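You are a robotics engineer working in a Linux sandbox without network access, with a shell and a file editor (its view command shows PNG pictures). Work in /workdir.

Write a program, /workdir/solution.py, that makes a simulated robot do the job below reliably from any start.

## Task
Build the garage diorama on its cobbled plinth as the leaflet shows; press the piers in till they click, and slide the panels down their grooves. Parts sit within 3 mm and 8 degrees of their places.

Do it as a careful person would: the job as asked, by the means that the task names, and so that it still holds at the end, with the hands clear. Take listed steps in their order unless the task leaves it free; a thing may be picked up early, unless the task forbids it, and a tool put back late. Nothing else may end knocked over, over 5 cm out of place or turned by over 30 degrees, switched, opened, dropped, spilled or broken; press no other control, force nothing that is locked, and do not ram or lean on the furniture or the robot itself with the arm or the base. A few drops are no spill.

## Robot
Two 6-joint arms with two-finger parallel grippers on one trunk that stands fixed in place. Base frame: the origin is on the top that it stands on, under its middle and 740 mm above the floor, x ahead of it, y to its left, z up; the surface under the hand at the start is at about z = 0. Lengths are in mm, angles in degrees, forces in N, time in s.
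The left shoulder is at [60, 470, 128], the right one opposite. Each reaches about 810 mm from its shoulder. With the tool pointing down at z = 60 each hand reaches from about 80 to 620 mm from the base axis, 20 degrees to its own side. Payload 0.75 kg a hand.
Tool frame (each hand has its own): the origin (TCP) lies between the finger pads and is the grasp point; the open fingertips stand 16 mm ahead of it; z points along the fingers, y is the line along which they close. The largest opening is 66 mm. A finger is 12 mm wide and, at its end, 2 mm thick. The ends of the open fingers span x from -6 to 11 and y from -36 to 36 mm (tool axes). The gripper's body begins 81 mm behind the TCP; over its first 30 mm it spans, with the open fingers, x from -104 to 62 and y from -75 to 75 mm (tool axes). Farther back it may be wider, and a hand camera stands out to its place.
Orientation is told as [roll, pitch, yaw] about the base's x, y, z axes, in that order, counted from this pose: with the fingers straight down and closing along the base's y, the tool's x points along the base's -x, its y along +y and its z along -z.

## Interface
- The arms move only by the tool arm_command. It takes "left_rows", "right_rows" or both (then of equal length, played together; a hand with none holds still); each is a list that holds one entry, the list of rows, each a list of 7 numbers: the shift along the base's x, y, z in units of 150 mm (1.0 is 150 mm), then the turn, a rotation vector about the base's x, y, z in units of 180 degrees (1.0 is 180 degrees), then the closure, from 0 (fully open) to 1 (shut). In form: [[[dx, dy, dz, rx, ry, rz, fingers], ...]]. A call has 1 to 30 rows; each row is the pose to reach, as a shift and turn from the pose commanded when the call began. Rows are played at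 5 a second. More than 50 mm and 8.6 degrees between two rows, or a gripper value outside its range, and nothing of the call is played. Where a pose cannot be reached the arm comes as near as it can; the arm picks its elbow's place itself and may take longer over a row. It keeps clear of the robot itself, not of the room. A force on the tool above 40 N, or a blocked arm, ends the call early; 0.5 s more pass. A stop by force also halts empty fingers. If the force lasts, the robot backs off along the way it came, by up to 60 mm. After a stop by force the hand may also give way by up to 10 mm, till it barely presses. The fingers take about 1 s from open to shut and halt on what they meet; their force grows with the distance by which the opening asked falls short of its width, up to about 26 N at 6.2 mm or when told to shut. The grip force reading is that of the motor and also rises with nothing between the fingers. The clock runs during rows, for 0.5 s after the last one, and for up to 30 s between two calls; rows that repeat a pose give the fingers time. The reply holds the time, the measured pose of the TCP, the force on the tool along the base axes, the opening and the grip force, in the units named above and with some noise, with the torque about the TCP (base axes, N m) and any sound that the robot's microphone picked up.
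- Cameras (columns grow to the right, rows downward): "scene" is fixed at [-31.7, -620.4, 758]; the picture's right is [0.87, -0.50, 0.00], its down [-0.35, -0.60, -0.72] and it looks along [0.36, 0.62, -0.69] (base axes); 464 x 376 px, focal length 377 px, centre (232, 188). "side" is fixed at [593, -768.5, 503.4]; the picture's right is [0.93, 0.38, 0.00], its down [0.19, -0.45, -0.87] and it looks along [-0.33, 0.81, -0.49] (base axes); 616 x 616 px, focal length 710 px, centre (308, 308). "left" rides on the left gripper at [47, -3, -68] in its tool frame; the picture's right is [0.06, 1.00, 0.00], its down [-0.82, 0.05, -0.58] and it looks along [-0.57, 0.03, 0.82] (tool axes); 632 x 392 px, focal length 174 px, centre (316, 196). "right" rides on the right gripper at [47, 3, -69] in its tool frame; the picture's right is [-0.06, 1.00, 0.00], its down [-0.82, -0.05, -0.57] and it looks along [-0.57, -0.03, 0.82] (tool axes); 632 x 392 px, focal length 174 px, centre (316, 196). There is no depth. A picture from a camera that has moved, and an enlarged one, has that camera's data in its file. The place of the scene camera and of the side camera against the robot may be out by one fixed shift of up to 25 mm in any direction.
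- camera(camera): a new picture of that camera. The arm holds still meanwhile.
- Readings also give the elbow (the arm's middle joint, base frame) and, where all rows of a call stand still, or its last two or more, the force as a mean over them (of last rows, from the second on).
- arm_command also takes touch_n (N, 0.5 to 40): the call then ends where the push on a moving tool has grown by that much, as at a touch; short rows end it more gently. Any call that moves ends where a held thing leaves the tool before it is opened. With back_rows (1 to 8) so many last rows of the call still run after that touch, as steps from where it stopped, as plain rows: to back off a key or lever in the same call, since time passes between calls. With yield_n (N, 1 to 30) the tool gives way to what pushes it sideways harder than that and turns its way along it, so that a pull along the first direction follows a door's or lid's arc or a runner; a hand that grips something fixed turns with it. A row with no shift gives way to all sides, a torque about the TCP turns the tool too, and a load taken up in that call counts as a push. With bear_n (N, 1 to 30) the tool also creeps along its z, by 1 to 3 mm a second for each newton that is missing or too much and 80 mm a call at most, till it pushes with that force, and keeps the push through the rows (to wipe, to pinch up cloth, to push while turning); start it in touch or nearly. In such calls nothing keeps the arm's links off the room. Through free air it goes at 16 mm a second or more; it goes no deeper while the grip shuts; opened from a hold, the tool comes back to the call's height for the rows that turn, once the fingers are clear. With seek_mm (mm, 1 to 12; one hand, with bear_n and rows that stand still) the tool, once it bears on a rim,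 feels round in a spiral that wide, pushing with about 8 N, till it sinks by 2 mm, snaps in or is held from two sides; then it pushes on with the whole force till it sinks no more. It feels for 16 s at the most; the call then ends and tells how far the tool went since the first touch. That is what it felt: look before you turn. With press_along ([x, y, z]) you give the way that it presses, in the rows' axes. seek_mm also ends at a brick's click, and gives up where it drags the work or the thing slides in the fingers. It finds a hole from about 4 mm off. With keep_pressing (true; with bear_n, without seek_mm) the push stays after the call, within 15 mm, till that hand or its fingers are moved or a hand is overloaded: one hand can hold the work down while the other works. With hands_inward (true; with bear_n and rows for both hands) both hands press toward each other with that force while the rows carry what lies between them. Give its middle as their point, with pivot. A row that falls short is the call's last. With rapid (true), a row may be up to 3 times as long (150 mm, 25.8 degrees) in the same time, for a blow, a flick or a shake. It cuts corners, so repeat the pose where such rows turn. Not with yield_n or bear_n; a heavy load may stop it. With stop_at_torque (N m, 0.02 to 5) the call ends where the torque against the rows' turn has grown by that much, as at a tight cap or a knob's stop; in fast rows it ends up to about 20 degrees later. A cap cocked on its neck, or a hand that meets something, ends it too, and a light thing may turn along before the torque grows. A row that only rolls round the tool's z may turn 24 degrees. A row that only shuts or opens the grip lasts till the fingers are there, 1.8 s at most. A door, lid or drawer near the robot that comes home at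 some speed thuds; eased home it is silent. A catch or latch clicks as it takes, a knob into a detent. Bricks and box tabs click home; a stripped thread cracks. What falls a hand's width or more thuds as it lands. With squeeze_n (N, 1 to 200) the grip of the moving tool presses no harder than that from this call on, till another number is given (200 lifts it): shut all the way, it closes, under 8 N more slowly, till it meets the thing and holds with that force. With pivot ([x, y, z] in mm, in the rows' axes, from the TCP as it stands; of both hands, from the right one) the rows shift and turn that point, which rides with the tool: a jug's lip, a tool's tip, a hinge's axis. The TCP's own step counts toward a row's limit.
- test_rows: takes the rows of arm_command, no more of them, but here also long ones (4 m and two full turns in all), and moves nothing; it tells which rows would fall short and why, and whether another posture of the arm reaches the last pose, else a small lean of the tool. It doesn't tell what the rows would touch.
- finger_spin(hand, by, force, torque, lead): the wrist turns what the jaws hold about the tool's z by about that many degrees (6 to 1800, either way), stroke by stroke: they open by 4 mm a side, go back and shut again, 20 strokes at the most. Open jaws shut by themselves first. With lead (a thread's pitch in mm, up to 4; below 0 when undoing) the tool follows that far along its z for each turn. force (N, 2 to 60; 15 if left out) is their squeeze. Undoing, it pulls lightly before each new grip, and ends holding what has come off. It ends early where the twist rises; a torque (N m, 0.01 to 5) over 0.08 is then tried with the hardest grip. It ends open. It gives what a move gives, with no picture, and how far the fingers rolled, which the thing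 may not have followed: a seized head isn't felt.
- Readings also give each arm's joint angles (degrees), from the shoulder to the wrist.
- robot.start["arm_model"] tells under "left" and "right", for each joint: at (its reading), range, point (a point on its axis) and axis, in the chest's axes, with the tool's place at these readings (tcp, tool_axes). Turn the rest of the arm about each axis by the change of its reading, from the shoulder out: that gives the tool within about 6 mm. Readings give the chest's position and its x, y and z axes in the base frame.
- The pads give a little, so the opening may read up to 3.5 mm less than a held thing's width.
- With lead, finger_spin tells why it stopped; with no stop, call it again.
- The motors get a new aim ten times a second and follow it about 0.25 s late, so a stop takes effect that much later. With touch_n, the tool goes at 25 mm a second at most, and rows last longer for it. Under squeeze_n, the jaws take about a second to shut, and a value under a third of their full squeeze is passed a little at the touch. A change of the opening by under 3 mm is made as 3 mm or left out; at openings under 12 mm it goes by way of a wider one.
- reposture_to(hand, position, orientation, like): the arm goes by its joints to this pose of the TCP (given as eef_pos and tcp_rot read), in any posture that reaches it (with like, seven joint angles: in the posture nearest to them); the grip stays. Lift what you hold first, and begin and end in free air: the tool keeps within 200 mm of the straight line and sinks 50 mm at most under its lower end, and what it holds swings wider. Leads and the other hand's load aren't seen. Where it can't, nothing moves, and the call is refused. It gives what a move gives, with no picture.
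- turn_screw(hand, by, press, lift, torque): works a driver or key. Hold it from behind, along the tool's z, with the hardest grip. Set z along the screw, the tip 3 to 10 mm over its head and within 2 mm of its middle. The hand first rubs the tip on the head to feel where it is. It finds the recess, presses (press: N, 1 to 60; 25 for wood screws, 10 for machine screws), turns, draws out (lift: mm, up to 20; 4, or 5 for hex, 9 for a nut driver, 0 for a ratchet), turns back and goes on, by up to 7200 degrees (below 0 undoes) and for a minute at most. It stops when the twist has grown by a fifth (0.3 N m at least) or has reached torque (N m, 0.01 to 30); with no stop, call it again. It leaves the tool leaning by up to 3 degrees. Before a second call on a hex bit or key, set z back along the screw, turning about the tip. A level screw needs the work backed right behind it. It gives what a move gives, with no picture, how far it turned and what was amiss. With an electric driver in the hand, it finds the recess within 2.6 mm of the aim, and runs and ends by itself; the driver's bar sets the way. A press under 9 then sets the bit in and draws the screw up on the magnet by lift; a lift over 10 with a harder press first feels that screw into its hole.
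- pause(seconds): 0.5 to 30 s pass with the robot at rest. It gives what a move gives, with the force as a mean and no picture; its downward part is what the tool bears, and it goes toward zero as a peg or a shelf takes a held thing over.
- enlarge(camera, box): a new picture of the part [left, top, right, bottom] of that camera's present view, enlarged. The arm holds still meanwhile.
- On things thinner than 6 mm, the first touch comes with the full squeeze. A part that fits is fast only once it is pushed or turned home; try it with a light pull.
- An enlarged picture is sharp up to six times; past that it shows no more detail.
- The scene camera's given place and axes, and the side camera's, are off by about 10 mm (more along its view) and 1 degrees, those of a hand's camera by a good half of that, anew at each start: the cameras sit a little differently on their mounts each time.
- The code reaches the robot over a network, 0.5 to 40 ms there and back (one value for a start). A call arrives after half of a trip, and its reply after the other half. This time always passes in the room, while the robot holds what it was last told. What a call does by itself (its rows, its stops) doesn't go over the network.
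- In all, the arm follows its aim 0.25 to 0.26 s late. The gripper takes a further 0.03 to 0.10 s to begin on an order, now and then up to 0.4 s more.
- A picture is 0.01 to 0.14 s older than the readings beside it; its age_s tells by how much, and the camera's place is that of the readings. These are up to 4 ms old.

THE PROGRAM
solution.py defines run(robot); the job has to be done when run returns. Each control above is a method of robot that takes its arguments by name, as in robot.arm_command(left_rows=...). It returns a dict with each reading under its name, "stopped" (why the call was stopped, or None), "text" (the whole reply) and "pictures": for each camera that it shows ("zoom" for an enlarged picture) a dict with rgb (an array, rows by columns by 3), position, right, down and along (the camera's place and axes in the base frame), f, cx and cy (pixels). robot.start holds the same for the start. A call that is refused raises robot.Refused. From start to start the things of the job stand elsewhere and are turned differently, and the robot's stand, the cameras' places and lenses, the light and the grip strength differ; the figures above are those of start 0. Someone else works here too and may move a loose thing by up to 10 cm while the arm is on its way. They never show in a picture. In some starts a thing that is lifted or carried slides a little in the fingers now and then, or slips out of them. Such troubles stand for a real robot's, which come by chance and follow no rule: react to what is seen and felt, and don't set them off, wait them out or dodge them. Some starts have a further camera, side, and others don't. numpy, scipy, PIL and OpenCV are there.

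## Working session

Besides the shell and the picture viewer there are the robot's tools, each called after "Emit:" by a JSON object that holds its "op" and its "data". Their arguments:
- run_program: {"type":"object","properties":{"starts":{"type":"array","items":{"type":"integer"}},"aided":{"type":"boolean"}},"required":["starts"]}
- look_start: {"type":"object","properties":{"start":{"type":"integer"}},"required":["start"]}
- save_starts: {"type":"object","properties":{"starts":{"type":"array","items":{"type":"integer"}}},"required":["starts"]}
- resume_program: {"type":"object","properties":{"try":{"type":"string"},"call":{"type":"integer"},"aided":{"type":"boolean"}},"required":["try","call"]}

Start 0 reads:
time: 0.0
left_eef_pos: [349.8, 226.9, 222.4]
left_tcp_rot: [0.5, 0.6, -0.2]
left_contact_force: [0.4, 0.2, -0.4]
left_ft_torque: [-0.03, -0.02, 0.01]
left_width: 66.0
left_grip_force: 0.1
left_joint angles: [40.0, 4.1, 0.0, 86.1, 0.0, 90.6, 39.7]
left_elbow: [122.1, 418.1, 423.0]
right_eef_pos: [349.2, -46.4, 219.7]
right_tcp_rot: [-0.9, 0.6, 0.2]
right_contact_force: [0.6, -0.7, -0.1]
right_ft_torque: [0.0, 0.01, 0.0]
right_width: 66.0
right_grip_force: 0.1
right_joint angles: [55.6, 37.8, 0.0, 34.7, 0.1, 108.7, 55.4]
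right_elbow: [190.3, -280.1, 329.1]
chest position: [-0.1, 0.1, 127.9]
chest axes: [[1.0, -0.0002, 0.0], [0.0002, 1.0, 0.0], [0.0, 0.0, 1.0]]
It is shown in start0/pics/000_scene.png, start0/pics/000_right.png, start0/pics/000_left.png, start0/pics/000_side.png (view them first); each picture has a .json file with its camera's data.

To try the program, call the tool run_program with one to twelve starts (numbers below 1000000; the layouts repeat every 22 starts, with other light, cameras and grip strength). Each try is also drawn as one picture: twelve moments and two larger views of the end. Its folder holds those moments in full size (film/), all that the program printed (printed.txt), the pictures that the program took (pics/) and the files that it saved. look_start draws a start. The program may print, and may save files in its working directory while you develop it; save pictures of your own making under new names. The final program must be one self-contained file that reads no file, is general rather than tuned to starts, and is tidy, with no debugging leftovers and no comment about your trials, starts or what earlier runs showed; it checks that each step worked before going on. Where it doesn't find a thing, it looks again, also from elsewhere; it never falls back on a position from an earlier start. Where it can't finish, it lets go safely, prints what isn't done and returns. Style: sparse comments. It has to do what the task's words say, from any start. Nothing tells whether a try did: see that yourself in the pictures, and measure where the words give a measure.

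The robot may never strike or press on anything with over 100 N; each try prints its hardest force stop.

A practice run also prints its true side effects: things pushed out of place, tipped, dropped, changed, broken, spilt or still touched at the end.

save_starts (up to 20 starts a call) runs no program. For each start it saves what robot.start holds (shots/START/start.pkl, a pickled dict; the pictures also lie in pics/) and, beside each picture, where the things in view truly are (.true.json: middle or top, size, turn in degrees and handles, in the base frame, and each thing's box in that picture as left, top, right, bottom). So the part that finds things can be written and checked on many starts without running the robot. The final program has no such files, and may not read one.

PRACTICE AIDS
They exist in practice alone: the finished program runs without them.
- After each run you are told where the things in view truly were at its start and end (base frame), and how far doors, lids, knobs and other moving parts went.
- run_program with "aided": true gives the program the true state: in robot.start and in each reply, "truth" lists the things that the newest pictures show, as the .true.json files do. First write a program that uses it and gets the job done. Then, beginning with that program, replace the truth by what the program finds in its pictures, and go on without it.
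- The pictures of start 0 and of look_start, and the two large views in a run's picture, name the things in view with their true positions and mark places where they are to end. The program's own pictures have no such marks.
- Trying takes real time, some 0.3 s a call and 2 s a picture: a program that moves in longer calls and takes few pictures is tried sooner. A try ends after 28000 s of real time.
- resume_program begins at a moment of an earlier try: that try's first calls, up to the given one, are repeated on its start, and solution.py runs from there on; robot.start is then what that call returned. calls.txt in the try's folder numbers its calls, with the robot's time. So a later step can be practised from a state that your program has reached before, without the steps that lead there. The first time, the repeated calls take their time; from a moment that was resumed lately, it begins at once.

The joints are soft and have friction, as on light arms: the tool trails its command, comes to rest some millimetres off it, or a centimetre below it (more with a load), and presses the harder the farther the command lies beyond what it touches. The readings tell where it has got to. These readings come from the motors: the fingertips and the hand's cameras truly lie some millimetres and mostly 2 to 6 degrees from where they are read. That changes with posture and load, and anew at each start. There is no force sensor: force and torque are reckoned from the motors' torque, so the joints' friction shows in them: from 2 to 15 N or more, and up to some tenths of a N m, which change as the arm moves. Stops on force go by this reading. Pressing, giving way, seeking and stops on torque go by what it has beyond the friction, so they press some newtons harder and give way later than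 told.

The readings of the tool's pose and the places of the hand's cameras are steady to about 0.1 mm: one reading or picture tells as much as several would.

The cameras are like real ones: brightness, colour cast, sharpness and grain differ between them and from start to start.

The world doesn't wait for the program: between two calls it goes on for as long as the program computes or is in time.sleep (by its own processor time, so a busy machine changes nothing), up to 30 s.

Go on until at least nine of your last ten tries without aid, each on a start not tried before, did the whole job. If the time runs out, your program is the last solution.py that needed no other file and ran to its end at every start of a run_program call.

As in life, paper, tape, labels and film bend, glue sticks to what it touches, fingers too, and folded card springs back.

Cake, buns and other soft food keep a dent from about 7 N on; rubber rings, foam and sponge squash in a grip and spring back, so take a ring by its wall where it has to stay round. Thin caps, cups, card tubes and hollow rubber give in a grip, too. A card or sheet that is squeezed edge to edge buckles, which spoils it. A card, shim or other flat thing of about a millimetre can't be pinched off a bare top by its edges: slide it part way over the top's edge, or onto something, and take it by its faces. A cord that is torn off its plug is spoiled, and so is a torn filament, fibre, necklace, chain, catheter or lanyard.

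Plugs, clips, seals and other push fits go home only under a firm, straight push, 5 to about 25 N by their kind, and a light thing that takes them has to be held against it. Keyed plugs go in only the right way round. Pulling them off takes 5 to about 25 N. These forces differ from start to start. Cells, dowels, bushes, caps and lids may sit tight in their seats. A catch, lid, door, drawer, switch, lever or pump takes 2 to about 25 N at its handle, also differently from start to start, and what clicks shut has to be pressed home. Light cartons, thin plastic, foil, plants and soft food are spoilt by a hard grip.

```bash
cd /workdir; ls -laR . | head -50; cat start0/pics/*.json; nproc; free -g; python3 -c "import cv2, scipy, numpy; print(cv2.__version__, scipy.__version__, numpy.__version__)"
```

```text
.:
total 16
drwxr-xr-x  4 agent agent 4096 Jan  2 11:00 .
drwxr-xr-x 22 root  root  4096 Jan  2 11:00 ..
drwxr-xr-x  2 agent agent 4096 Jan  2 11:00 pics
drwxr-xr-x  3 agent agent 4096 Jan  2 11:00 start0

./pics:
total 8
drwxr-xr-x 2 agent agent 4096 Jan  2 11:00 .
drwxr-xr-x 4 agent agent 4096 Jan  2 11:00 ..

./start0:
total 12
drwxr-xr-x 3 agent agent 4096 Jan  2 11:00 .
drwxr-xr-x 4 agent agent 4096 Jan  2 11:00 ..
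drwxr-xr-x 2 agent agent 4096 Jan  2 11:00 pics

./start0/pics:
total 1568
drwxr-xr-x 2 agent agent   4096 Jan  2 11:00 .
drwxr-xr-x 3 agent agent   4096 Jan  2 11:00 ..
-rw-r--r-- 1 agent agent    194 Jan  1  1970 000_left.json
-rw-r--r-- 1 agent agent 366999 Jan  1  1970 000_left.png
-rw-r--r-- 1 agent agent    195 Jan  1  1970 000_right.json
-rw-r--r-- 1 agent agent 312702 Jan  1  1970 000_right.png
-rw-r--r-- 1 agent agent    194 Jan  1  1970 000_scene.json
-rw-r--r-- 1 agent agent 270639 Jan  1  1970 000_scene.png
-rw-r--r-- 1 agent agent    192 Jan  1  1970 000_side.json
-rw-r--r-- 1 agent agent 621844 Jan  1  1970 000_side.png
{"position": [302.3, 223.7, 290.5], "right": [-0.0566, 0.9984, 0.0102], "down": [0.8227, 0.0408, 0.567], "along": [0.5656, 0.0405, -0.8237], "f": 173.5, "cx": 316.0, "cy": 196.0, "age_s": 0.031}{"position": [302.0, -42.3, 288.6], "right": [0.0555, 0.9983, -0.014], "down": [0.8234, -0.0379, 0.5662], "along": [0.5648, -0.043, -0.8242], "f": 173.5, "cx": 316.0, "cy": 196.0, "age_s": 0.027}{"position": [-31.7, -620.4, 758.0], "right": [0.8672, -0.498, 0.0], "down": [-0.3457, -0.602, -0.7197], "along": [0.3584, 0.6241, -0.6942], "f": 377.2, "cx": 232.0, "cy": 188.0, "age_s": 0.048}{"position": [593.0, -768.5, 503.4], "right": [0.9256, 0.3784, 0.0], "down": [0.1852, -0.4531, -0.872], "along": [-0.33, 0.8072, -0.4895], "f": 709.6, "cx": 308.0, "cy": 308.0, "age_s": 0.041}2
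               total        used        free      shared  buff/cache   available
Mem:               3           0           3           0           0           3
Swap:              0           0           0
4.12.0 1.16.1 2.3.5
```

View /workdir/start0/pics/000_scene.png

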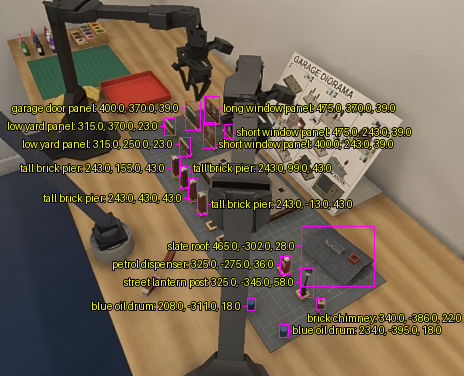

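View /workdir/start0/pics/000_right.png

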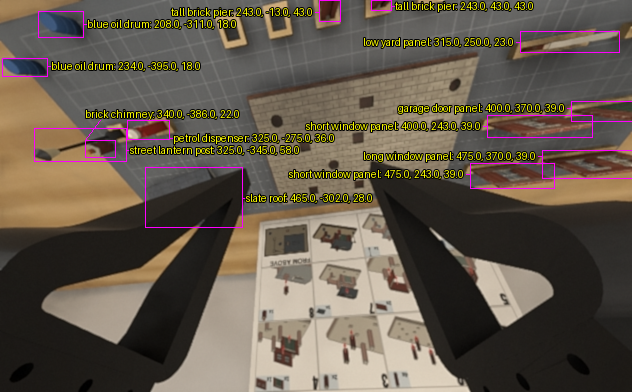

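View /workdir/start0/pics/000_left.png

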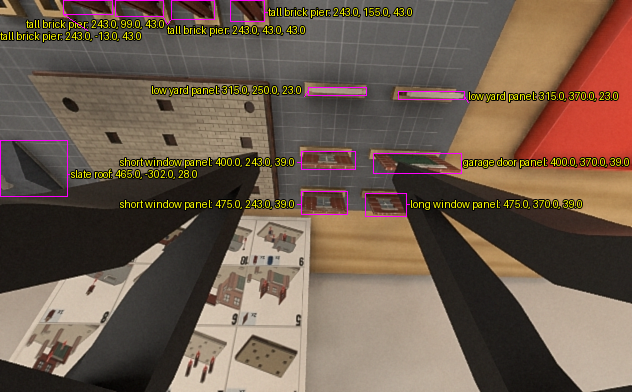

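View /workdir/start0/pics/000_side.png

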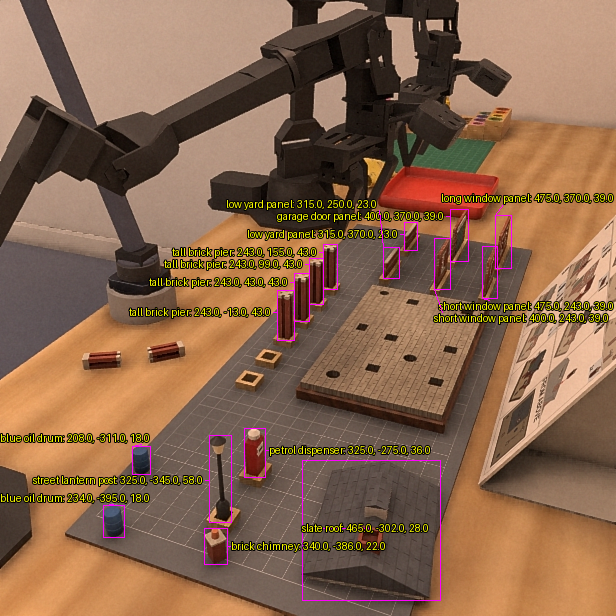

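Emit:
{"op": "save_starts", "data": {"starts": [0,1,2,3,4,5,6,7,8,9,10,11,12,13,14,15,16,17,18,19]}}

```text
shots/0: start.pkl, pics/000_scene.true.json, pics/000_right.true.json, pics/000_left.true.json, pics/000_side.true.json
shots/1: start.pkl, pics/000_scene.true.json, pics/000_right.true.json, pics/000_left.true.json, pics/000_side.true.json
shots/2: start.pkl, pics/000_scene.true.json, pics/000_right.true.json, pics/000_left.true.json, pics/000_side.true.json
shots/3: start.pkl, pics/000_scene.true.json, pics/000_right.true.json, pics/000_left.true.json, pics/000_side.true.json
shots/4: start.pkl, pics/000_scene.true.json, pics/000_right.true.json, pics/000_left.true.json, pics/000_side.true.json
shots/5: start.pkl, pics/000_scene.true.json, pics/000_right.true.json, pics/000_left.true.json, pics/000_side.true.json
shots/6: start.pkl, pics/000_scene.true.json, pics/000_right.true.json, pics/000_left.true.json, pics/000_side.true.json
shots/7: start.pkl, pics/000_scene.true.json, pics/000_right.true.json, pics/000_left.true.json, pics/000_side.true.json
shots/8: start.pkl, pics/000_scene.true.json, pics/000_right.true.json, pics/000_left.true.json, pics/000_side.true.json
shots/9: start.pkl, pics/000_scene.true.json, pics/000_right.true.json, pics/000_left.true.json, pics/000_side.true.json
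shots/10: start.pkl, pics/000_scene.true.json, pics/000_right.true.json, pics/000_left.true.json, pics/000_side.true.json
shots/11: start.pkl, pics/000_scene.true.json, pics/000_right.true.json, pics/000_left.true.json, pics/000_side.true.json
shots/12: start.pkl, pics/000_scene.true.json, pics/000_right.true.json, pics/000_left.true.json, pics/000_side.true.json
shots/13: start.pkl, pics/000_scene.true.json, pics/000_right.true.json, pics/000_left.true.json, pics/000_side.true.json
shots/14: start.pkl, pics/000_scene.true.json, pics/000_right.true.json, pics/000_left.true.json, pics/000_side.true.json
shots/15: start.pkl, pics/000_scene.true.json, pics/000_right.true.json, pics/000_left.true.json, pics/000_side.true.json
shots/16: start.pkl, pics/000_scene.true.json, pics/000_right.true.json, pics/000_left.true.json, pics/000_side.true.json
shots/17: start.pkl, pics/000_scene.true.json, pics/000_right.true.json, pics/000_left.true.json, pics/000_side.true.json
shots/18: start.pkl, pics/000_scene.true.json, pics/000_right.true.json, pics/000_left.true.json, pics/000_side.true.json
shots/19: start.pkl, pics/000_scene.true.json, pics/000_right.true.json, pics/000_left.true.json, pics/000_side.true.json
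```

Emit:
{"op": "look_start", "data": {"start": 1}}

```text
time: 0.0
left_eef_pos: [296.7, 295.2, 322.9]
left_tcp_rot: [0.5, 0.7, 0.0]
left_contact_force: [0.0, 0.6, 0.1]
left_ft_torque: [0.01, 0.04, -0.02]
left_width: 66.0
left_grip_force: 0.0
left_joint angles: [36.4, -9.3, 0.0, 82.1, 0.0, 108.1, 36.4]
left_elbow: [68.0, 464.0, 433.9]
right_eef_pos: [288.2, -18.6, 219.8]
right_tcp_rot: [-0.9, 0.5, 0.2]
right_contact_force: [0.0, -0.3, -0.4]
right_ft_torque: [0.0, -0.01, 0.0]
right_width: 66.0
right_grip_force: 0.1
right_joint angles: [63.1, 34.8, 0.0, 39.9, 0.1, 106.3, 62.9]
right_elbow: [159.2, -274.0, 340.0]
chest position: [0.0, -0.0, 127.9]
chest axes: [[1.0, -0.0002, 0.0], [0.0002, 1.0, 0.0], [0.0, 0.0, 1.0]]
pictures: runs/002_start1/pics/000_scene.png, runs/002_start1/pics/000_right.png, runs/002_start1/pics/000_left.png, runs/002_start1/pics/000_side.png
```

Emit:
{"op": "save_starts", "data": {"starts": [20,21,22,23,24,25,26,27,28,29,30,31,32,33,34,35,36,37,38,39]}}

```text
shots/20: start.pkl, pics/000_scene.true.json, pics/000_right.true.json, pics/000_left.true.json, pics/000_side.true.json
shots/21: start.pkl, pics/000_scene.true.json, pics/000_right.true.json, pics/000_left.true.json, pics/000_side.true.json
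shots/22: start.pkl, pics/000_scene.true.json, pics/000_right.true.json, pics/000_left.true.json, pics/000_side.true.json
shots/23: start.pkl, pics/000_scene.true.json, pics/000_right.true.json, pics/000_left.true.json, pics/000_side.true.json
shots/24: start.pkl, pics/000_scene.true.json, pics/000_right.true.json, pics/000_left.true.json, pics/000_side.true.json
shots/25: start.pkl, pics/000_scene.true.json, pics/000_right.true.json, pics/000_left.true.json, pics/000_side.true.json
shots/26: start.pkl, pics/000_scene.true.json, pics/000_right.true.json, pics/000_left.true.json, pics/000_side.true.json
shots/27: start.pkl, pics/000_scene.true.json, pics/000_right.true.json, pics/000_left.true.json, pics/000_side.true.json
shots/28: start.pkl, pics/000_scene.true.json, pics/000_right.true.json, pics/000_left.true.json, pics/000_side.true.json
shots/29: start.pkl, pics/000_scene.true.json, pics/000_right.true.json, pics/000_left.true.json, pics/000_side.true.json
shots/30: start.pkl, pics/000_scene.true.json, pics/000_right.true.json, pics/000_left.true.json, pics/000_side.true.json
shots/31: start.pkl, pics/000_scene.true.json, pics/000_right.true.json, pics/000_left.true.json, pics/000_side.true.json
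shots/32: start.pkl, pics/000_scene.true.json, pics/000_right.true.json, pics/000_left.true.json, pics/000_side.true.json
shots/33: start.pkl, pics/000_scene.true.json, pics/000_right.true.json, pics/000_left.true.json, pics/000_side.true.json
shots/34: start.pkl, pics/000_scene.true.json, pics/000_right.true.json, pics/000_left.true.json, pics/000_side.true.json
shots/35: start.pkl, pics/000_scene.true.json, pics/000_right.true.json, pics/000_left.true.json, pics/000_side.true.json
shots/36: start.pkl, pics/000_scene.true.json, pics/000_right.true.json, pics/000_left.true.json, pics/000_side.true.json
shots/37: start.pkl, pics/000_scene.true.json, pics/000_right.true.json, pics/000_left.true.json, pics/000_side.true.json
shots/38: start.pkl, pics/000_scene.true.json, pics/000_right.true.json, pics/000_left.true.json, pics/000_side.true.json
shots/39: start.pkl, pics/000_scene.true.json, pics/000_right.true.json, pics/000_left.true.json, pics/000_side.true.json
```

```bash
cd /workdir; ls shots/0 shots/0/pics; cat shots/0/pics/000_side.true.json | python3 -m json.tool --compact | head -c 6000; python3 -c "
import pickle
s=pickle.load(open('shots/0/start.pkl','rb'))
for k,v in s.items():
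    if k!='pictures': print(k,v)
for k,v in s['pictures'].items(): print(k,{a:(b if a!='rgb' else b.shape) for a,b in v.items()})
"
```

```text
shots/0:
pics
start.pkl

shots/0/pics:
000_left.json
000_left.png
000_left.true.json
000_right.json
000_right.png
000_right.true.json
000_scene.json
000_scene.png
000_scene.true.json
000_side.json
000_side.png
000_side.true.json
{"time_s":0.0,"things":[{"name":"long window panel","centre":[475.0,370.0,39.0],"size":[100.0,4.0,68.0],"yaw":-90.0,"tilt":0,"foot_top_z":[5.0,73.0],"box":[495,215,511,268]},{"name":"garage door panel","centre":[400.0,370.0,39.0],"size":[100.0,4.0,68.0],"yaw":-90.0,"tilt":0,"foot_top_z":[5.0,73.0],"box":[450,209,468,261]},{"name":"short window panel","centre":[475.0,243.0,39.0],"size":[70.0,4.0,68.0],"yaw":-90.0,"tilt":0,"foot_top_z":[5.0,73.0],"box":[482,246,497,298]},{"name":"short window panel","centre":[400.0,243.0,39.0],"size":[70.0,4.0,68.0],"yaw":-90.0,"tilt":0,"foot_top_z":[5.0,73.0],"box":[434,238,450,289]},{"name":"low yard panel","centre":[315.0,370.0,23.0],"size":[70.0,4.0,36.0],"yaw":-90.0,"tilt":0,"foot_top_z":[5.0,41.0],"box":[404,222,417,250]},{"name":"low yard panel","centre":[315.0,250.0,23.0],"size":[70.0,4.0,36.0],"yaw":-90.0,"tilt":0,"foot_top_z":[5.0,41.0],"box":[383,247,399,278]},{"name":"slate roof","centre":[465.0,-302.0,28.0],"size":[138.0,112.0,46.0],"yaw":-81.0,"tilt":0,"foot_top_z":[5.0,51.0],"box":[302,460,440,600]},{"name":"brick chimney","centre":[340.0,-386.0,22.0],"size":[15.0,15.0,34.0],"yaw":-35.0,"tilt":0,"foot_top_z":[5.0,39.0],"box":[204,528,227,564]},{"name":"petrol dispenser","centre":[325.0,-275.0,36.0],"size":[18.0,13.0,62.0],"yaw":-90.0,"tilt":0,"foot_top_z":[5.0,67.0],"box":[244,428,265,477]},{"name":"street lantern post","centre":[325.0,-345.0,58.0],"size":[15.0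,15.0,106.0],"yaw":-90.0,"tilt":0,"foot_top_z":[5.0,111.0],"box":[209,435,231,522]},{"name":"blue oil drum","centre":[208.0,-311.0,18.0],"size":[17.0,17.0,26.0],"yaw":-35.0,"tilt":0,"foot_top_z":[5.0,31.0],"box":[132,446,150,474]},{"name":"blue oil drum","centre":[234.0,-395.0,18.0],"size":[17.0,17.0,26.0],"yaw":-147.0,"tilt":0,"foot_top_z":[5.0,31.0],"box":[103,505,124,537]},{"name":"tall brick pier","centre":[243.0,155.0,43.0],"size":[16.0,16.0,76.0],"yaw":-90.0,"tilt":0,"foot_top_z":[5.0,81.0],"box":[323,244,337,289]},{"name":"tall brick pier","centre":[243.0,99.0,43.0],"size":[16.0,16.0,76.0],"yaw":-90.0,"tilt":0,"foot_top_z":[5.0,81.0],"box":[309,258,323,304]},{"name":"tall brick pier","centre":[243.0,43.0,43.0],"size":[16.0,16.0,76.0],"yaw":-90.0,"tilt":0,"foot_top_z":[5.0,81.0],"box":[294,273,309,321]},{"name":"tall brick pier","centre":[243.0,-13.0,43.0],"size":[16.0,16.0,76.0],"yaw":-90.0,"tilt":0,"foot_top_z":[5.0,81.0],"box":[277,290,294,340]}]}
stopped None
text time: 0.0
left_eef_pos: [349.8, 226.9, 222.4]
left_tcp_rot: [0.5, 0.6, -0.2]
left_contact_force: [0.4, 0.2, -0.4]
left_ft_torque: [-0.03, -0.02, 0.01]
left_width: 66.0
left_grip_force: 0.1
left_joint angles: [40.0, 4.1, 0.0, 86.1, 0.0, 90.6, 39.7]
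left_elbow: [122.1, 418.1, 423.0]
right_eef_pos: [349.2, -46.4, 219.7]
right_tcp_rot: [-0.9, 0.6, 0.2]
right_contact_force: [0.6, -0.7, -0.1]
right_ft_torque: [0.0, 0.01, 0.0]
right_width: 66.0
right_grip_force: 0.1
right_joint angles: [55.6, 37.8, 0.0, 34.7, 0.1, 108.7, 55.4]
right_elbow: [190.3, -280.1, 329.1]
chest position: [-0.1, 0.1, 127.9]
chest axes: [[1.0, -0.0002, 0.0], [0.0002, 1.0, 0.0], [0.0, 0.0, 1.0]]
time 0.0
left_eef_pos [349.8, 226.9, 222.4]
left_tcp_rot [0.5, 0.6, -0.2]
left_contact_force [0.4, 0.2, -0.4]
left_ft_torque [-0.03, -0.02, 0.01]
left_width 66.0
left_grip_force 0.1
left_joint angles [40.0, 4.1, 0.0, 86.1, 0.0, 90.6, 39.7]
left_elbow [122.1, 418.1, 423.0]
right_eef_pos [349.2, -46.4, 219.7]
right_tcp_rot [-0.9, 0.6, 0.2]
right_contact_force [0.6, -0.7, -0.1]
right_ft_torque [0.0, 0.01, 0.0]
right_width 66.0
right_grip_force 0.1
right_joint angles [55.6, 37.8, 0.0, 34.7, 0.1, 108.7, 55.4]
right_elbow [190.3, -280.1, 329.1]
chest position [-0.1, 0.1, 127.9]
chest axes [[1.0, -0.0002, 0.0], [0.0002, 1.0, 0.0], [0.0, 0.0, 1.0]]
arm_model {'left': {'at': [39.98, 4.09, 0.0, 86.1, 0.02, 90.58, 39.74], 'range': [[-175.0, 175.0], [-104.0, 70.0], [0.0, 0.0], [2.0, 178.0], [-175.0, 175.0], [-105.0, 126.0], [-175.0, 175.0]], 'point': [[60.0, 470.0, -48.0], [60.0, 470.0, 0.0], [60.0, 470.0, 0.0], [121.9, 418.1, 295.0], [275.2, 289.6, 294.4], [351.8, 225.3, 294.0], [350.7, 226.2, 189.3]], 'axis': [[0.0, 0.0, -1.0], [0.6425, 0.7663, 0.0], [0.0, 0.0, 0.0], [0.6425, 0.7663, 0.0], [-0.7663, 0.6425, 0.0033], [0.6425, 0.7663, -0.0003], [0.0105, -0.0084, 0.9999]], 'slides': [False, False, False, False, False, False, False], 'tcp': [349.8, 227.0, 94.3], 'tool_axes': [[-0.9999, 0.0033, 0.0097], [0.0034, 1.0, 0.0083], [-0.0097, 0.0084, -0.9999]]}, 'right': {'at': [55.64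, 37.76, 0.0, 34.65, 0.09, 108.68, 55.38], 'range': [[-175.0, 175.0], [-104.0, 70.0], [0.0, 0.0], [2.0, 178.0], [-175.0, 175.0], [-105.0, 126.0], [-175.0, 175.0]], 'point': [[60.0, -470.0, -48.0], [60.0, -470.0, 0.0], [60.0, -470.0, 0.0], [190.2, -279.5, 200.7], [297.8, -122.1, 261.2], [351.6, -43.4, 291.4], [350.4, -45.0, 186.7]], 'axis': [[0.0, 0.0, 1.0], [-0.8255, 0.5644, 0.0], [0.0, 0.0, 0.0], [-0.8255, 0.5644, 0.0], [0.538, 0.7869, 0.3022], [-0.8258, 0.564, 0.0015], [-0.012, -0.0149, -0.9998]], 'slides': [False, False, False, False, False, False, False], 'tcp': [349.3, -46.4, 91.7], 'tool_axes': [[-0.9999, -0.0041, 0.0113], [-0.0043, 0.9999, -0.0148], [-0.0112, -0.0149, -0.9998]]}}
scene {'position': array([ -31.7, -620.4,  758. ]), 'right': array([ 0.8672, -0.498 ,  0.    ]), 'down': array([-0.3457, -0.602 , -0.7197]), 'along': array([ 0.3584,  0.6241, -0.6942]), 'f': 377.2, 'cx': 232.0, 'cy': 188.0, 'age_s': 0.048, 'rgb': (376, 464, 3)}
right {'position': array([302. , -42.3, 288.6]), 'right': array([ 0.0555,  0.9983, -0.014 ]), 'down': array([ 0.8234, -0.0379,  0.5662]), 'along': array([ 0.5648, -0.043 , -0.8242]), 'f': 173.5, 'cx': 316.0, 'cy': 196.0, 'age_s': 0.027, 'rgb': (392, 632, 3)}
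left {'position': array([302.3, 223.7, 290.5]), 'right': array([-0.0566,  0.9984,  0.0102]), 'down': array([0.8227, 0.0408, 0.567 ]), 'along': array([ 0.5656,  0.0405, -0.8237]), 'f': 173.5, 'cx': 316.0, 'cy': 196.0, 'age_s': 0.031, 'rgb': (392, 632, 3)}
side {'position': array([ 593. , -768.5,  503.4]), 'right': array([0.9256, 0.3784, 0.    ]), 'down': array([ 0.1852, -0.4531, -0.872 ]), 'along': array([-0.33  ,  0.8072, -0.4895]), 'f': 709.6, 'cx': 308.0, 'cy': 308.0, 'age_s': 0.041, 'rgb': (616, 616, 3)}
```

View /workdir/runs/002_start1/pics/000_side.png

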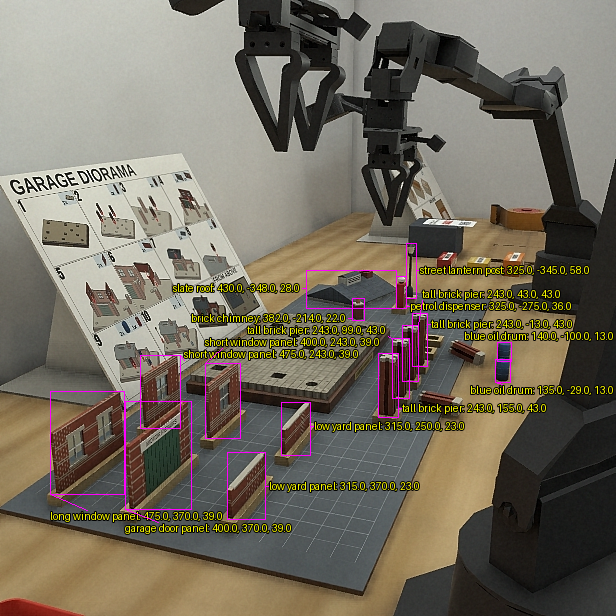

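```bash
cd /workdir; cat > tab.py <<'E'
import json,glob,pickle,collections
allv=collections.defaultdict(list)
for s in range(40):
    seen={}
    cams=[]
    for f in glob.glob(f'shots/{s}/pics/*.true.json'):
        cams.append(f.split('_')[-1].split('.')[0])
        for t in json.load(open(f))['things']:
            seen[(t['name'],tuple(t['centre']))]=t
    st=pickle.load(open(f'shots/{s}/start.pkl','rb'))
    print(s,list(st['pictures']),st['left_eef_pos'],st['right_eef_pos'],st['chest position'],st['chest axes'][0], st['arm_model']['left']['point'][0], st['arm_model']['right']['point'][0])
    for k,t in seen.items():
        allv[t['name']].append((s,t['centre'],t['size'],t['yaw'],t['tilt']))
for n,v in allv.items():
    print(n)
    c=collections.defaultdict(list)
    for s,ce,si,y,ti in v: c[(tuple(ce),tuple(si),y,ti)].append(s)
    for k,ss in c.items(): print('   ',k,ss if len(ss)<8 else len(ss))
E
python3 tab.py
```

```text
0 ['scene', 'right', 'left', 'side'] [349.8, 226.9, 222.4] [349.2, -46.4, 219.7] [-0.1, 0.1, 127.9] [1.0, -0.0002, 0.0] [60.0, 470.0, -48.0] [60.0, -470.0, -48.0]
1 ['scene', 'right', 'left', 'side'] [296.7, 295.2, 322.9] [288.2, -18.6, 219.8] [0.0, -0.0, 127.9] [1.0, -0.0002, 0.0] [60.0, 470.0, -48.0] [60.0, -470.0, -48.0]
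2 ['scene', 'right', 'left', 'side'] [306.8, 377.0, 325.8] [394.9, -470.8, 202.5] [-0.1, -0.0, 127.8] [1.0, 0.0, 0.0] [60.0, 470.0, -48.0] [60.0, -470.0, -48.0]
3 ['scene', 'right', 'left', 'side'] [368.0, 288.9, 222.1] [340.3, -92.1, 220.2] [-0.1, 0.1, 128.0] [1.0, -0.0002, 0.0] [60.0, 470.0, -48.0] [60.0, -470.0, -48.0]
4 ['scene', 'right', 'left', 'side'] [280.0, 216.4, 295.5] [287.8, -19.1, 219.9] [0.0, -0.1, 128.2] [1.0, -0.0002, 0.0] [60.0, 470.0, -48.0] [60.0, -470.0, -48.0]
5 ['scene', 'right', 'left', 'side'] [310.4, 280.8, 314.4] [287.7, -23.3, 219.6] [0.3, -0.0, 128.0] [1.0, 0.0, 0.0] [60.0, 470.0, -48.0] [60.0, -470.0, -48.0]
6 ['scene', 'right', 'left', 'side'] [323.9, 348.2, 257.7] [351.0, -37.3, 219.9] [0.0, -0.1, 127.9] [1.0, -0.0002, 0.0] [60.0, 470.0, -48.0] [60.0, -470.0, -48.0]
7 ['scene', 'right', 'left', 'side'] [317.2, 154.8, 221.3] [270.7, -99.1, 267.6] [-0.0, 0.0, 127.8] [1.0, 0.0, 0.0] [60.0, 470.0, -48.0] [60.0, -470.0, -48.0]
8 ['scene', 'right', 'left', 'side'] [322.4, 266.5, 255.5] [348.9, -56.0, 219.9] [0.0, -0.1, 128.0] [1.0, -0.0002, 0.0] [60.0, 470.0, -48.0] [60.0, -470.0, -48.0]
9 ['scene', 'right', 'left', 'side'] [355.9, 217.3, 221.7] [280.4, -67.7, 260.5] [0.0, -0.0, 128.0] [1.0, 0.0, 0.0] [60.0, 470.0, -48.0] [60.0, -470.0, -48.0]
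10 ['scene', 'right', 'left', 'side'] [349.4, 320.9, 265.7] [284.8, -46.0, 220.6] [0.3, -0.0, 128.1] [1.0, -0.0002, 0.0] [60.0, 470.0, -48.0] [60.0, -470.0, -48.0]
11 ['scene', 'right', 'left', 'side'] [350.2, 303.3, 252.1] [395.1, -469.8, 202.9] [-0.1, 0.1, 128.0] [1.0, 0.0, 0.0] [60.0, 470.0, -48.0] [60.0, -470.0, -48.0]
12 ['scene', 'right', 'left', 'side'] [330.0, 360.0, 284.3] [288.3, -2.2, 223.7] [-0.0, 0.0, 128.1] [1.0, -0.0002, 0.0] [60.0, 470.0, -48.0] [60.0, -470.0, -48.0]
13 ['scene', 'right', 'left', 'side'] [351.0, 299.3, 258.4] [350.9, -37.6, 220.0] [-0.1, -0.0, 127.9] [1.0, -0.0002, 0.0] [60.0, 470.0, -48.0] [60.0, -470.0, -48.0]
14 ['scene', 'right', 'left', 'side'] [355.0, 264.2, 255.5] [343.3, -81.0, 219.5] [0.0, -0.0, 127.9] [1.0, -0.0002, 0.0] [60.0, 470.0, -48.0] [60.0, -470.0, -48.0]
15 ['scene', 'right', 'left', 'side'] [405.9, 272.7, 221.8] [282.0, -61.8, 272.7] [-0.0, 0.0, 128.0] [1.0, -0.0002, 0.0] [60.0, 470.0, -48.0] [60.0, -470.0, -48.0]
16 ['scene', 'right', 'left', 'side'] [310.0, 281.0, 318.1] [395.1, -469.2, 202.9] [0.0, 0.1, 128.0] [1.0, 0.0, 0.0] [60.0, 470.0, -48.0] [60.0, -470.0, -48.0]
17 ['scene', 'right', 'left', 'side'] [306.1, 285.1, 311.8] [288.8, -11.9, 219.9] [-0.3, 0.1, 128.0] [1.0, -0.0002, 0.0] [60.0, 470.0, -48.0] [60.0, -470.0, -48.0]
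18 ['scene', 'right', 'left', 'side'] [294.4, 352.8, 259.7] [395.1, -469.3, 203.2] [0.2, 0.0, 128.0] [1.0, 0.0, 0.0] [60.0, 470.0, -48.0] [60.0, -470.0, -48.0]
19 ['scene', 'right', 'left', 'side'] [270.3, 228.0, 315.8] [341.7, -85.6, 219.9] [-0.1, -0.1, 128.2] [1.0, -0.0002, 0.0] [60.0, 470.0, -48.0] [60.0, -470.0, -48.0]
20 ['scene', 'right', 'left', 'side'] [306.8, 330.9, 349.9] [288.9, -11.6, 219.8] [0.0, 0.0, 128.0] [1.0, -0.0002, 0.0] [60.0, 470.0, -48.0] [60.0, -470.0, -48.0]
21 ['scene', 'right', 'left', 'side'] [358.4, 214.0, 221.6] [275.3, -84.8, 269.2] [0.1, 0.1, 128.2] [1.0, -0.0002, 0.0] [60.0, 470.0, -48.0] [60.0, -470.0, -48.0]
22 ['scene', 'right', 'left', 'side'] [346.9, 232.1, 249.8] [287.3, -22.4, 219.9] [0.0, 0.2, 127.9] [1.0, -0.0002, 0.0] [60.0, 470.0, -48.0] [60.0, -470.0, -48.0]
23 ['scene', 'right', 'left', 'side'] [314.3, 348.2, 334.7] [289.1, 4.9, 219.2] [-0.0, 0.0, 128.0] [1.0, -0.0002, 0.0] [60.0, 470.0, -48.0] [60.0, -470.0, -48.0]
24 ['scene', 'right', 'left', 'side'] [291.2, 300.8, 326.0] [395.1, -470.7, 202.4] [0.0, 0.0, 127.7] [1.0, 0.0, 0.0] [60.0, 470.0, -48.0] [60.0, -470.0, -48.0]
25 ['scene', 'right', 'left', 'side'] [383.5, 252.6, 221.6] [346.5, -65.8, 220.2] [-0.0, 0.1, 128.0] [1.0, 0.0, 0.0] [60.0, 470.0, -48.0] [60.0, -470.0, -48.0]
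26 ['scene', 'right', 'left', 'side'] [334.7, 251.0, 277.6] [347.9, -55.6, 219.7] [0.1, 0.1, 127.8] [1.0, -0.0002, 0.0] [60.0, 470.0, -48.0] [60.0, -470.0, -48.0]
27 ['scene', 'right', 'left', 'side'] [320.8, 305.6, 267.9] [348.9, -52.2, 220.0] [0.1, 0.1, 127.8] [1.0, -0.0002, 0.0] [60.0, 470.0, -48.0] [60.0, -470.0, -48.0]
28 ['scene', 'right', 'left', 'side'] [352.1, 401.5, 245.5] [288.1, -16.0, 219.8] [0.0, 0.0, 127.9] [1.0, -0.0002, 0.0] [60.0, 470.0, -48.0] [60.0, -470.0, -48.0]
29 ['scene', 'right', 'left', 'side'] [305.0, 178.9, 290.3] [334.4, -110.6, 220.9] [0.2, 0.2, 128.1] [1.0, -0.0002, 0.0] [60.0, 470.0, -48.0] [60.0, -470.0, -48.0]
30 ['scene', 'right', 'left', 'side'] [354.2, 220.8, 221.7] [288.3, -20.8, 219.8] [-0.1, 0.0, 128.0] [1.0, 0.0, 0.0] [60.0, 470.0, -48.0] [60.0, -470.0, -48.0]
31 ['scene', 'right', 'left', 'side'] [279.1, 217.6, 294.2] [280.7, -66.9, 272.1] [-0.0, 0.2, 128.0] [1.0, -0.0002, 0.0] [60.0, 470.0, -48.0] [60.0, -470.0, -48.0]
32 ['scene', 'right', 'left', 'side'] [326.7, 302.1, 342.4] [345.6, -71.8, 220.6] [0.0, 0.1, 128.1] [1.0, -0.0002, 0.0] [60.0, 470.0, -48.0] [60.0, -470.0, -48.0]
33 ['scene', 'right', 'left', 'side'] [336.6, 361.9, 297.1] [395.0, -469.8, 202.7] [0.1, 0.2, 128.0] [1.0, 0.0, 0.0] [60.0, 470.0, -48.0] [60.0, -470.0, -48.0]
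34 ['scene', 'right', 'left', 'side'] [308.1, 283.3, 336.1] [347.0, -60.3, 220.0] [-0.1, 0.0, 128.1] [1.0, -0.0002, 0.0] [60.0, 470.0, -48.0] [60.0, -470.0, -48.0]
35 ['scene', 'right', 'left', 'side'] [323.9, 264.8, 254.5] [287.7, -19.7, 219.8] [0.1, -0.1, 128.0] [1.0, 0.0, 0.0] [60.0, 470.0, -48.0] [60.0, -470.0, -48.0]
36 ['scene', 'right', 'left', 'side'] [354.7, 219.2, 222.1] [346.6, -64.5, 219.7] [0.1, 0.0, 127.8] [1.0, -0.0002, 0.0] [60.0, 470.0, -48.0] [60.0, -470.0, -48.0]
37 ['scene', 'right', 'left', 'side'] [363.1, 204.3, 222.0] [346.5, -68.8, 246.5] [-0.1, 0.0, 128.0] [1.0, 0.0, 0.0] [60.0, 470.0, -48.0] [60.0, -470.0, -48.0]
38 ['scene', 'right', 'left', 'side'] [340.9, 419.2, 296.2] [395.0, -469.1, 202.9] [-0.1, -0.0, 128.0] [1.0, 0.0, 0.0] [60.0, 470.0, -48.0] [60.0, -470.0, -48.0]
39 ['scene', 'right', 'left', 'side'] [318.0, 399.4, 263.4] [394.9, -470.1, 202.9] [0.1, -0.0, 128.2] [1.0, 0.0, 0.0] [60.0, 470.0, -48.0] [60.0, -470.0, -48.0]
long window panel
    ((475.0, 370.0, 39.0), (100.0, 4.0, 68.0), -90.0, 0) 40
garage door panel
    ((400.0, 370.0, 39.0), (100.0, 4.0, 68.0), -90.0, 0) 40
short window panel
    ((475.0, 243.0, 39.0), (70.0, 4.0, 68.0), -90.0, 0) 40
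    ((400.0, 243.0, 39.0), (70.0, 4.0, 68.0), -90.0, 0) 40
low yard panel
    ((315.0, 370.0, 23.0), (70.0, 4.0, 36.0), -90.0, 0) 40
    ((315.0, 250.0, 23.0), (70.0, 4.0, 36.0), -90.0, 0) 40
slate roof
    ((465.0, -302.0, 28.0), (138.0, 112.0, 46.0), -81.0, 0) [0, 22]
    ((430.0, -348.0, 28.0), (138.0, 112.0, 46.0), -107.0, 0) [1, 23]
    ((440.0, -290.0, 28.0), (138.0, 112.0, 46.0), -90.0, 0) [2, 24]
    ((448.0, -381.0, 28.0), (138.0, 112.0, 46.0), 31.0, 0) [3, 25]
    ((462.0, -366.0, 28.0), (138.0, 112.0, 46.0), -126.0, 0) [4, 26]
    ((423.0, -233.0, 28.0), (138.0, 112.0, 46.0), 171.0, 0) [5, 27]
    ((488.0, -307.0, 28.0), (138.0, 112.0, 46.0), 131.0, 0) [6, 28]
    ((430.0, -368.0, 28.0), (138.0, 112.0, 46.0), 22.0, 0) [7, 29]
    ((535.0, -314.0, 27.0), (138.0, 112.0, 46.0), -34.0, 3) [8, 30]
    ((458.0, -369.0, 28.0), (138.0, 112.0, 46.0), -84.0, 0) [9, 31]
    ((472.0, -283.0, 28.0), (138.0, 112.0, 46.0), -17.0, 0) [10, 32]
    ((514.0, -346.0, 28.0), (138.0, 112.0, 46.0), -28.0, 0) [11, 33]
    ((526.0, -321.0, 28.0), (138.0, 112.0, 46.0), 101.0, 4) [12, 34]
    ((526.0, -318.0, 28.0), (138.0, 112.0, 46.0), -168.0, 4) [13, 35]
    ((508.0, -292.0, 28.0), (138.0, 112.0, 46.0), 152.0, 0) [14, 36]
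    ((430.0, -326.0, 28.0), (138.0, 112.0, 46.0), -109.0, 0) [15, 37]
    ((444.0, -356.0, 28.0), (138.0, 112.0, 46.0), -158.0, 0) [16, 38]
    ((517.0, -374.0, 27.0), (138.0, 112.0, 46.0), -162.0, 3) [17, 39]
    ((474.0, -269.0, 28.0), (138.0, 112.0, 46.0), 175.0, 0) [18]
    ((459.0, -373.0, 28.0), (138.0, 112.0, 46.0), -94.0, 0) [19]
    ((510.0, -324.0, 28.0), (138.0, 112.0, 46.0), -163.0, 0) [20]
    ((486.0, -357.0, 28.0), (138.0, 112.0, 46.0), 38.0, 0) [21]
brick chimney
    ((340.0, -386.0, 22.0), (15.0, 15.0, 34.0), -35.0, 0) [0, 22]
    ((382.0, -214.0, 22.0), (15.0, 15.0, 34.0), -49.0, 0) [1, 23]
    ((444.0, -387.0, 22.0), (15.0, 15.0, 34.0), -87.0, 0) [2, 24]
    ((321.0, -433.0, 7.0), (15.0, 15.0, 34.0), 105.0, 87) [3, 25]
    ((359.0, -241.0, 22.0), (15.0, 15.0, 34.0), 121.0, 0) [4, 26]
    ((450.0, -387.0, 22.0), (15.0, 15.0, 34.0), 169.0, 0) [5, 27]
    ((325.0, -210.0, 22.0), (15.0, 15.0, 34.0), -90.0, 0) [6, 19, 28]
    ((368.0, -217.0, 22.0), (15.0, 15.0, 34.0), 12.0, 0) [7, 29]
    ((320.0, -238.0, 22.0), (15.0, 15.0, 34.0), 100.0, 0) [8, 30]
    ((337.0, -376.0, 22.0), (15.0, 15.0, 34.0), -32.0, 0) [9, 31]
    ((368.0, -405.0, 22.0), (15.0, 15.0, 34.0), -106.0, 0) [10, 32]
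    ((390.0, -311.0, 22.0), (15.0, 15.0, 34.0), 37.0, 0) [11, 33]
    ((383.0, -302.0, 22.0), (15.0, 15.0, 34.0), -165.0, 0) [12, 34]
    ((412.0, -293.0, 22.0), (15.0, 15.0, 34.0), 101.0, 0) [13, 35]
    ((316.0, -399.0, 22.0), (15.0, 15.0, 34.0), 61.0, 0) [14, 36]
    ((533.0, -281.0, 17.0), (15.0, 15.0, 34.0), 108.0, 0) [15, 37]
    ((534.0, -229.0, 17.0), (15.0, 15.0, 34.0), -179.0, 0) [16, 38]
    ((332.0, -236.0, 22.0), (15.0, 15.0, 34.0), 75.0, 0) [17, 39]
    ((466.0, -354.0, 22.0), (15.0, 15.0, 34.0), -161.0, 0) [18]
    ((364.0, -408.0, 22.0), (15.0, 15.0, 34.0), 139.0, 0) [20]
    ((353.0, -410.0, 22.0), (15.0, 15.0, 34.0), -117.0, 0) [21]
petrol dispenser
    ((325.0, -275.0, 36.0), (18.0, 13.0, 62.0), -90.0, 0) 40
street lantern post
    ((325.0, -345.0, 58.0), (15.0, 15.0, 106.0), -90.0, 0) 40
blue oil drum
    ((208.0, -311.0, 18.0), (17.0, 17.0, 26.0), -35.0, 0) [0, 22]
    ((234.0, -395.0, 18.0), (17.0, 17.0, 26.0), -147.0, 0) [0, 22]
    ((135.0, -29.0, 13.0), (17.0, 17.0, 26.0), -103.0, 0) [1, 23]
    ((140.0, -100.0, 13.0), (17.0, 17.0, 26.0), -92.0, 0) [1, 23]
    ((210.0, -357.0, 18.0), (17.0, 17.0, 26.0), 131.0, 0) [2, 24]
    ((283.0, -187.0, 18.0), (17.0, 17.0, 26.0), -85.0, 0) [2, 24]
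    ((211.0, -108.0, 18.0), (17.0, 17.0, 26.0), 155.0, 0) [3, 25]
    ((228.0, -273.0, 18.0), (17.0, 17.0, 26.0), -132.0, 0) [3, 25]
    ((178.0, -206.0, 13.0), (17.0, 17.0, 26.0), -4.0, 0) [4, 26]
    ((202.0, -303.0, 18.0), (17.0, 17.0, 26.0), 99.0, 0) [4, 26]
    ((294.0, -195.0, 18.0), (17.0, 17.0, 26.0), 124.0, 0) [5, 27]
    ((147.0, -181.0, 13.0), (17.0, 17.0, 26.0), 47.0, 0) [5, 27]
    ((56.0, -106.0, 13.0), (17.0, 17.0, 26.0), 35.0, 0) [6, 28]
    ((212.0, -258.0, 18.0), (17.0, 17.0, 26.0), 125.0, 0) [6, 28]
    ((166.0, -89.0, 8.0), (17.0, 17.0, 26.0), 83.0, 90) [7, 29]
    ((283.0, -103.0, 18.0), (17.0, 17.0, 26.0), 148.0, 0) [7, 29]
    ((109.0, -299.0, 13.0), (17.0, 17.0, 26.0), -108.0, 0) [8, 30]
    ((209.0, -280.0, 18.0), (17.0, 17.0, 26.0), -108.0, 0) [8, 30]
    ((282.0, -231.0, 18.0), (17.0, 17.0, 26.0), -64.0, 0) [9, 31]
    ((293.0, -285.0, 18.0), (17.0, 17.0, 26.0), 99.0, 0) [9, 31]
    ((132.0, -50.0, 13.0), (17.0, 17.0, 26.0), -30.0, 0) [10, 32]
    ((79.0, -196.0, 13.0), (17.0, 17.0, 26.0), 17.0, 0) [10, 32]
    ((282.0, -253.0, 18.0), (17.0, 17.0, 26.0), -117.0, 0) [11, 33]
    ((191.0, -3.0, 18.0), (17.0, 17.0, 26.0), 62.0, 0) [11, 33]
    ((203.0, -95.0, 18.0), (17.0, 17.0, 26.0), 158.0, 0) [12, 34]
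    ((293.0, -167.0, 18.0), (17.0, 17.0, 26.0), 46.0, 0) [12, 34]
    ((226.0, -387.0, 18.0), (17.0, 17.0, 26.0), -86.0, 0) [13, 35]
    ((219.0, -274.0, 18.0), (17.0, 17.0, 26.0), 127.0, 0) [13, 35]
    ((178.0, -26.0, 13.0), (17.0, 17.0, 26.0), 4.0, 0) [14, 36]
    ((120.0, -279.0, 13.0), (17.0, 17.0, 26.0), 173.0, 0) [14, 36]
    ((291.0, -376.0, 18.0), (17.0, 17.0, 26.0), 161.0, 0) [15, 37]
    ((221.0, -56.0, 18.0), (17.0, 17.0, 26.0), -164.0, 0) [15, 37]
    ((271.0, -173.0, 18.0), (17.0, 17.0, 26.0), 90.0, 0) [16, 38]
    ((280.0, -203.0, 18.0), (17.0, 17.0, 26.0), 173.0, 0) [16, 38]
    ((87.0, -29.0, 13.0), (17.0, 17.0, 26.0), -17.0, 0) [17, 39]
    ((205.0, -101.0, 18.0), (17.0, 17.0, 26.0), -176.0, 0) [17, 39]
    ((195.0, 103.0, 18.0), (17.0, 17.0, 26.0), 41.0, 0) [18]
    ((112.0, -271.0, 13.0), (17.0, 17.0, 26.0), -65.0, 0) [18]
    ((287.0, -172.0, 18.0), (17.0, 17.0, 26.0), 171.0, 0) [19]
    ((168.0, -294.0, 8.0), (17.0, 17.0, 26.0), 88.0, 90) [19]
    ((122.0, -78.0, 13.0), (17.0, 17.0, 26.0), 145.0, 0) [20]
    ((268.0, -189.0, 18.0), (17.0, 17.0, 26.0), 110.0, 0) [20]
    ((282.0, -225.0, 18.0), (17.0, 17.0, 26.0), 29.0, 0) [21]
    ((57.0, -58.0, 13.0), (17.0, 17.0, 26.0), -75.0, 0) [21]
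tall brick pier
    ((243.0, 155.0, 43.0), (16.0, 16.0, 76.0), -90.0, 0) 40
    ((243.0, 99.0, 43.0), (16.0, 16.0, 76.0), -90.0, 0) 40
    ((243.0, 43.0, 43.0), (16.0, 16.0, 76.0), -90.0, 0) 40
    ((243.0, -13.0, 43.0), (16.0, 16.0, 76.0), -90.0, 0) 40
```

```bash
cd /workdir; cat > mont.py <<'E'
import sys,cv2,numpy as np
def mont(files,cols,out,scale=1.0,labels=None):
    ims=[cv2.imread(f) if isinstance(f,str) else f for f in files]
    ims=[cv2.resize(i,None,fx=scale,fy=scale,interpolation=cv2.INTER_CUBIC if scale>1 else cv2.INTER_AREA) for i in ims]
    h=max(i.shape[0] for i in ims);w=max(i.shape[1] for i in ims)
    rows=(len(ims)+cols-1)//cols
    M=np.zeros((rows*h,cols*w,3),np.uint8)
    for k,i in enumerate(ims):
        r,c=divmod(k,cols);M[r*h:r*h+i.shape[0],c*w:c*w+i.shape[1]]=i
        if labels: cv2.putText(M,str(labels[k]),(c*w+3,r*h+16),0,0.55,(0,255,255),2)
    cv2.imwrite(out,M)
if __name__=='__main__':
    out=sys.argv[1];cols=int(sys.argv[2]);sc=float(sys.argv[3])
    mont(sys.argv[4:],cols,out,sc,[f.split('/')[1]+'/'+f.split('/')[-1][:-4] if '/' in f else f for f in sys.argv[4:]])
E
mkdir -p v; python3 mont.py v/a.png 3 1 shots/{2,3,4,5,6,7}/pics/000_side.png;  python3 mont.py v/b.png 4 1 shots/{0,1,2,3,4,5,6,7,8,9,10,11}/pics/000_scene.png
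```

```text
(no output)
```

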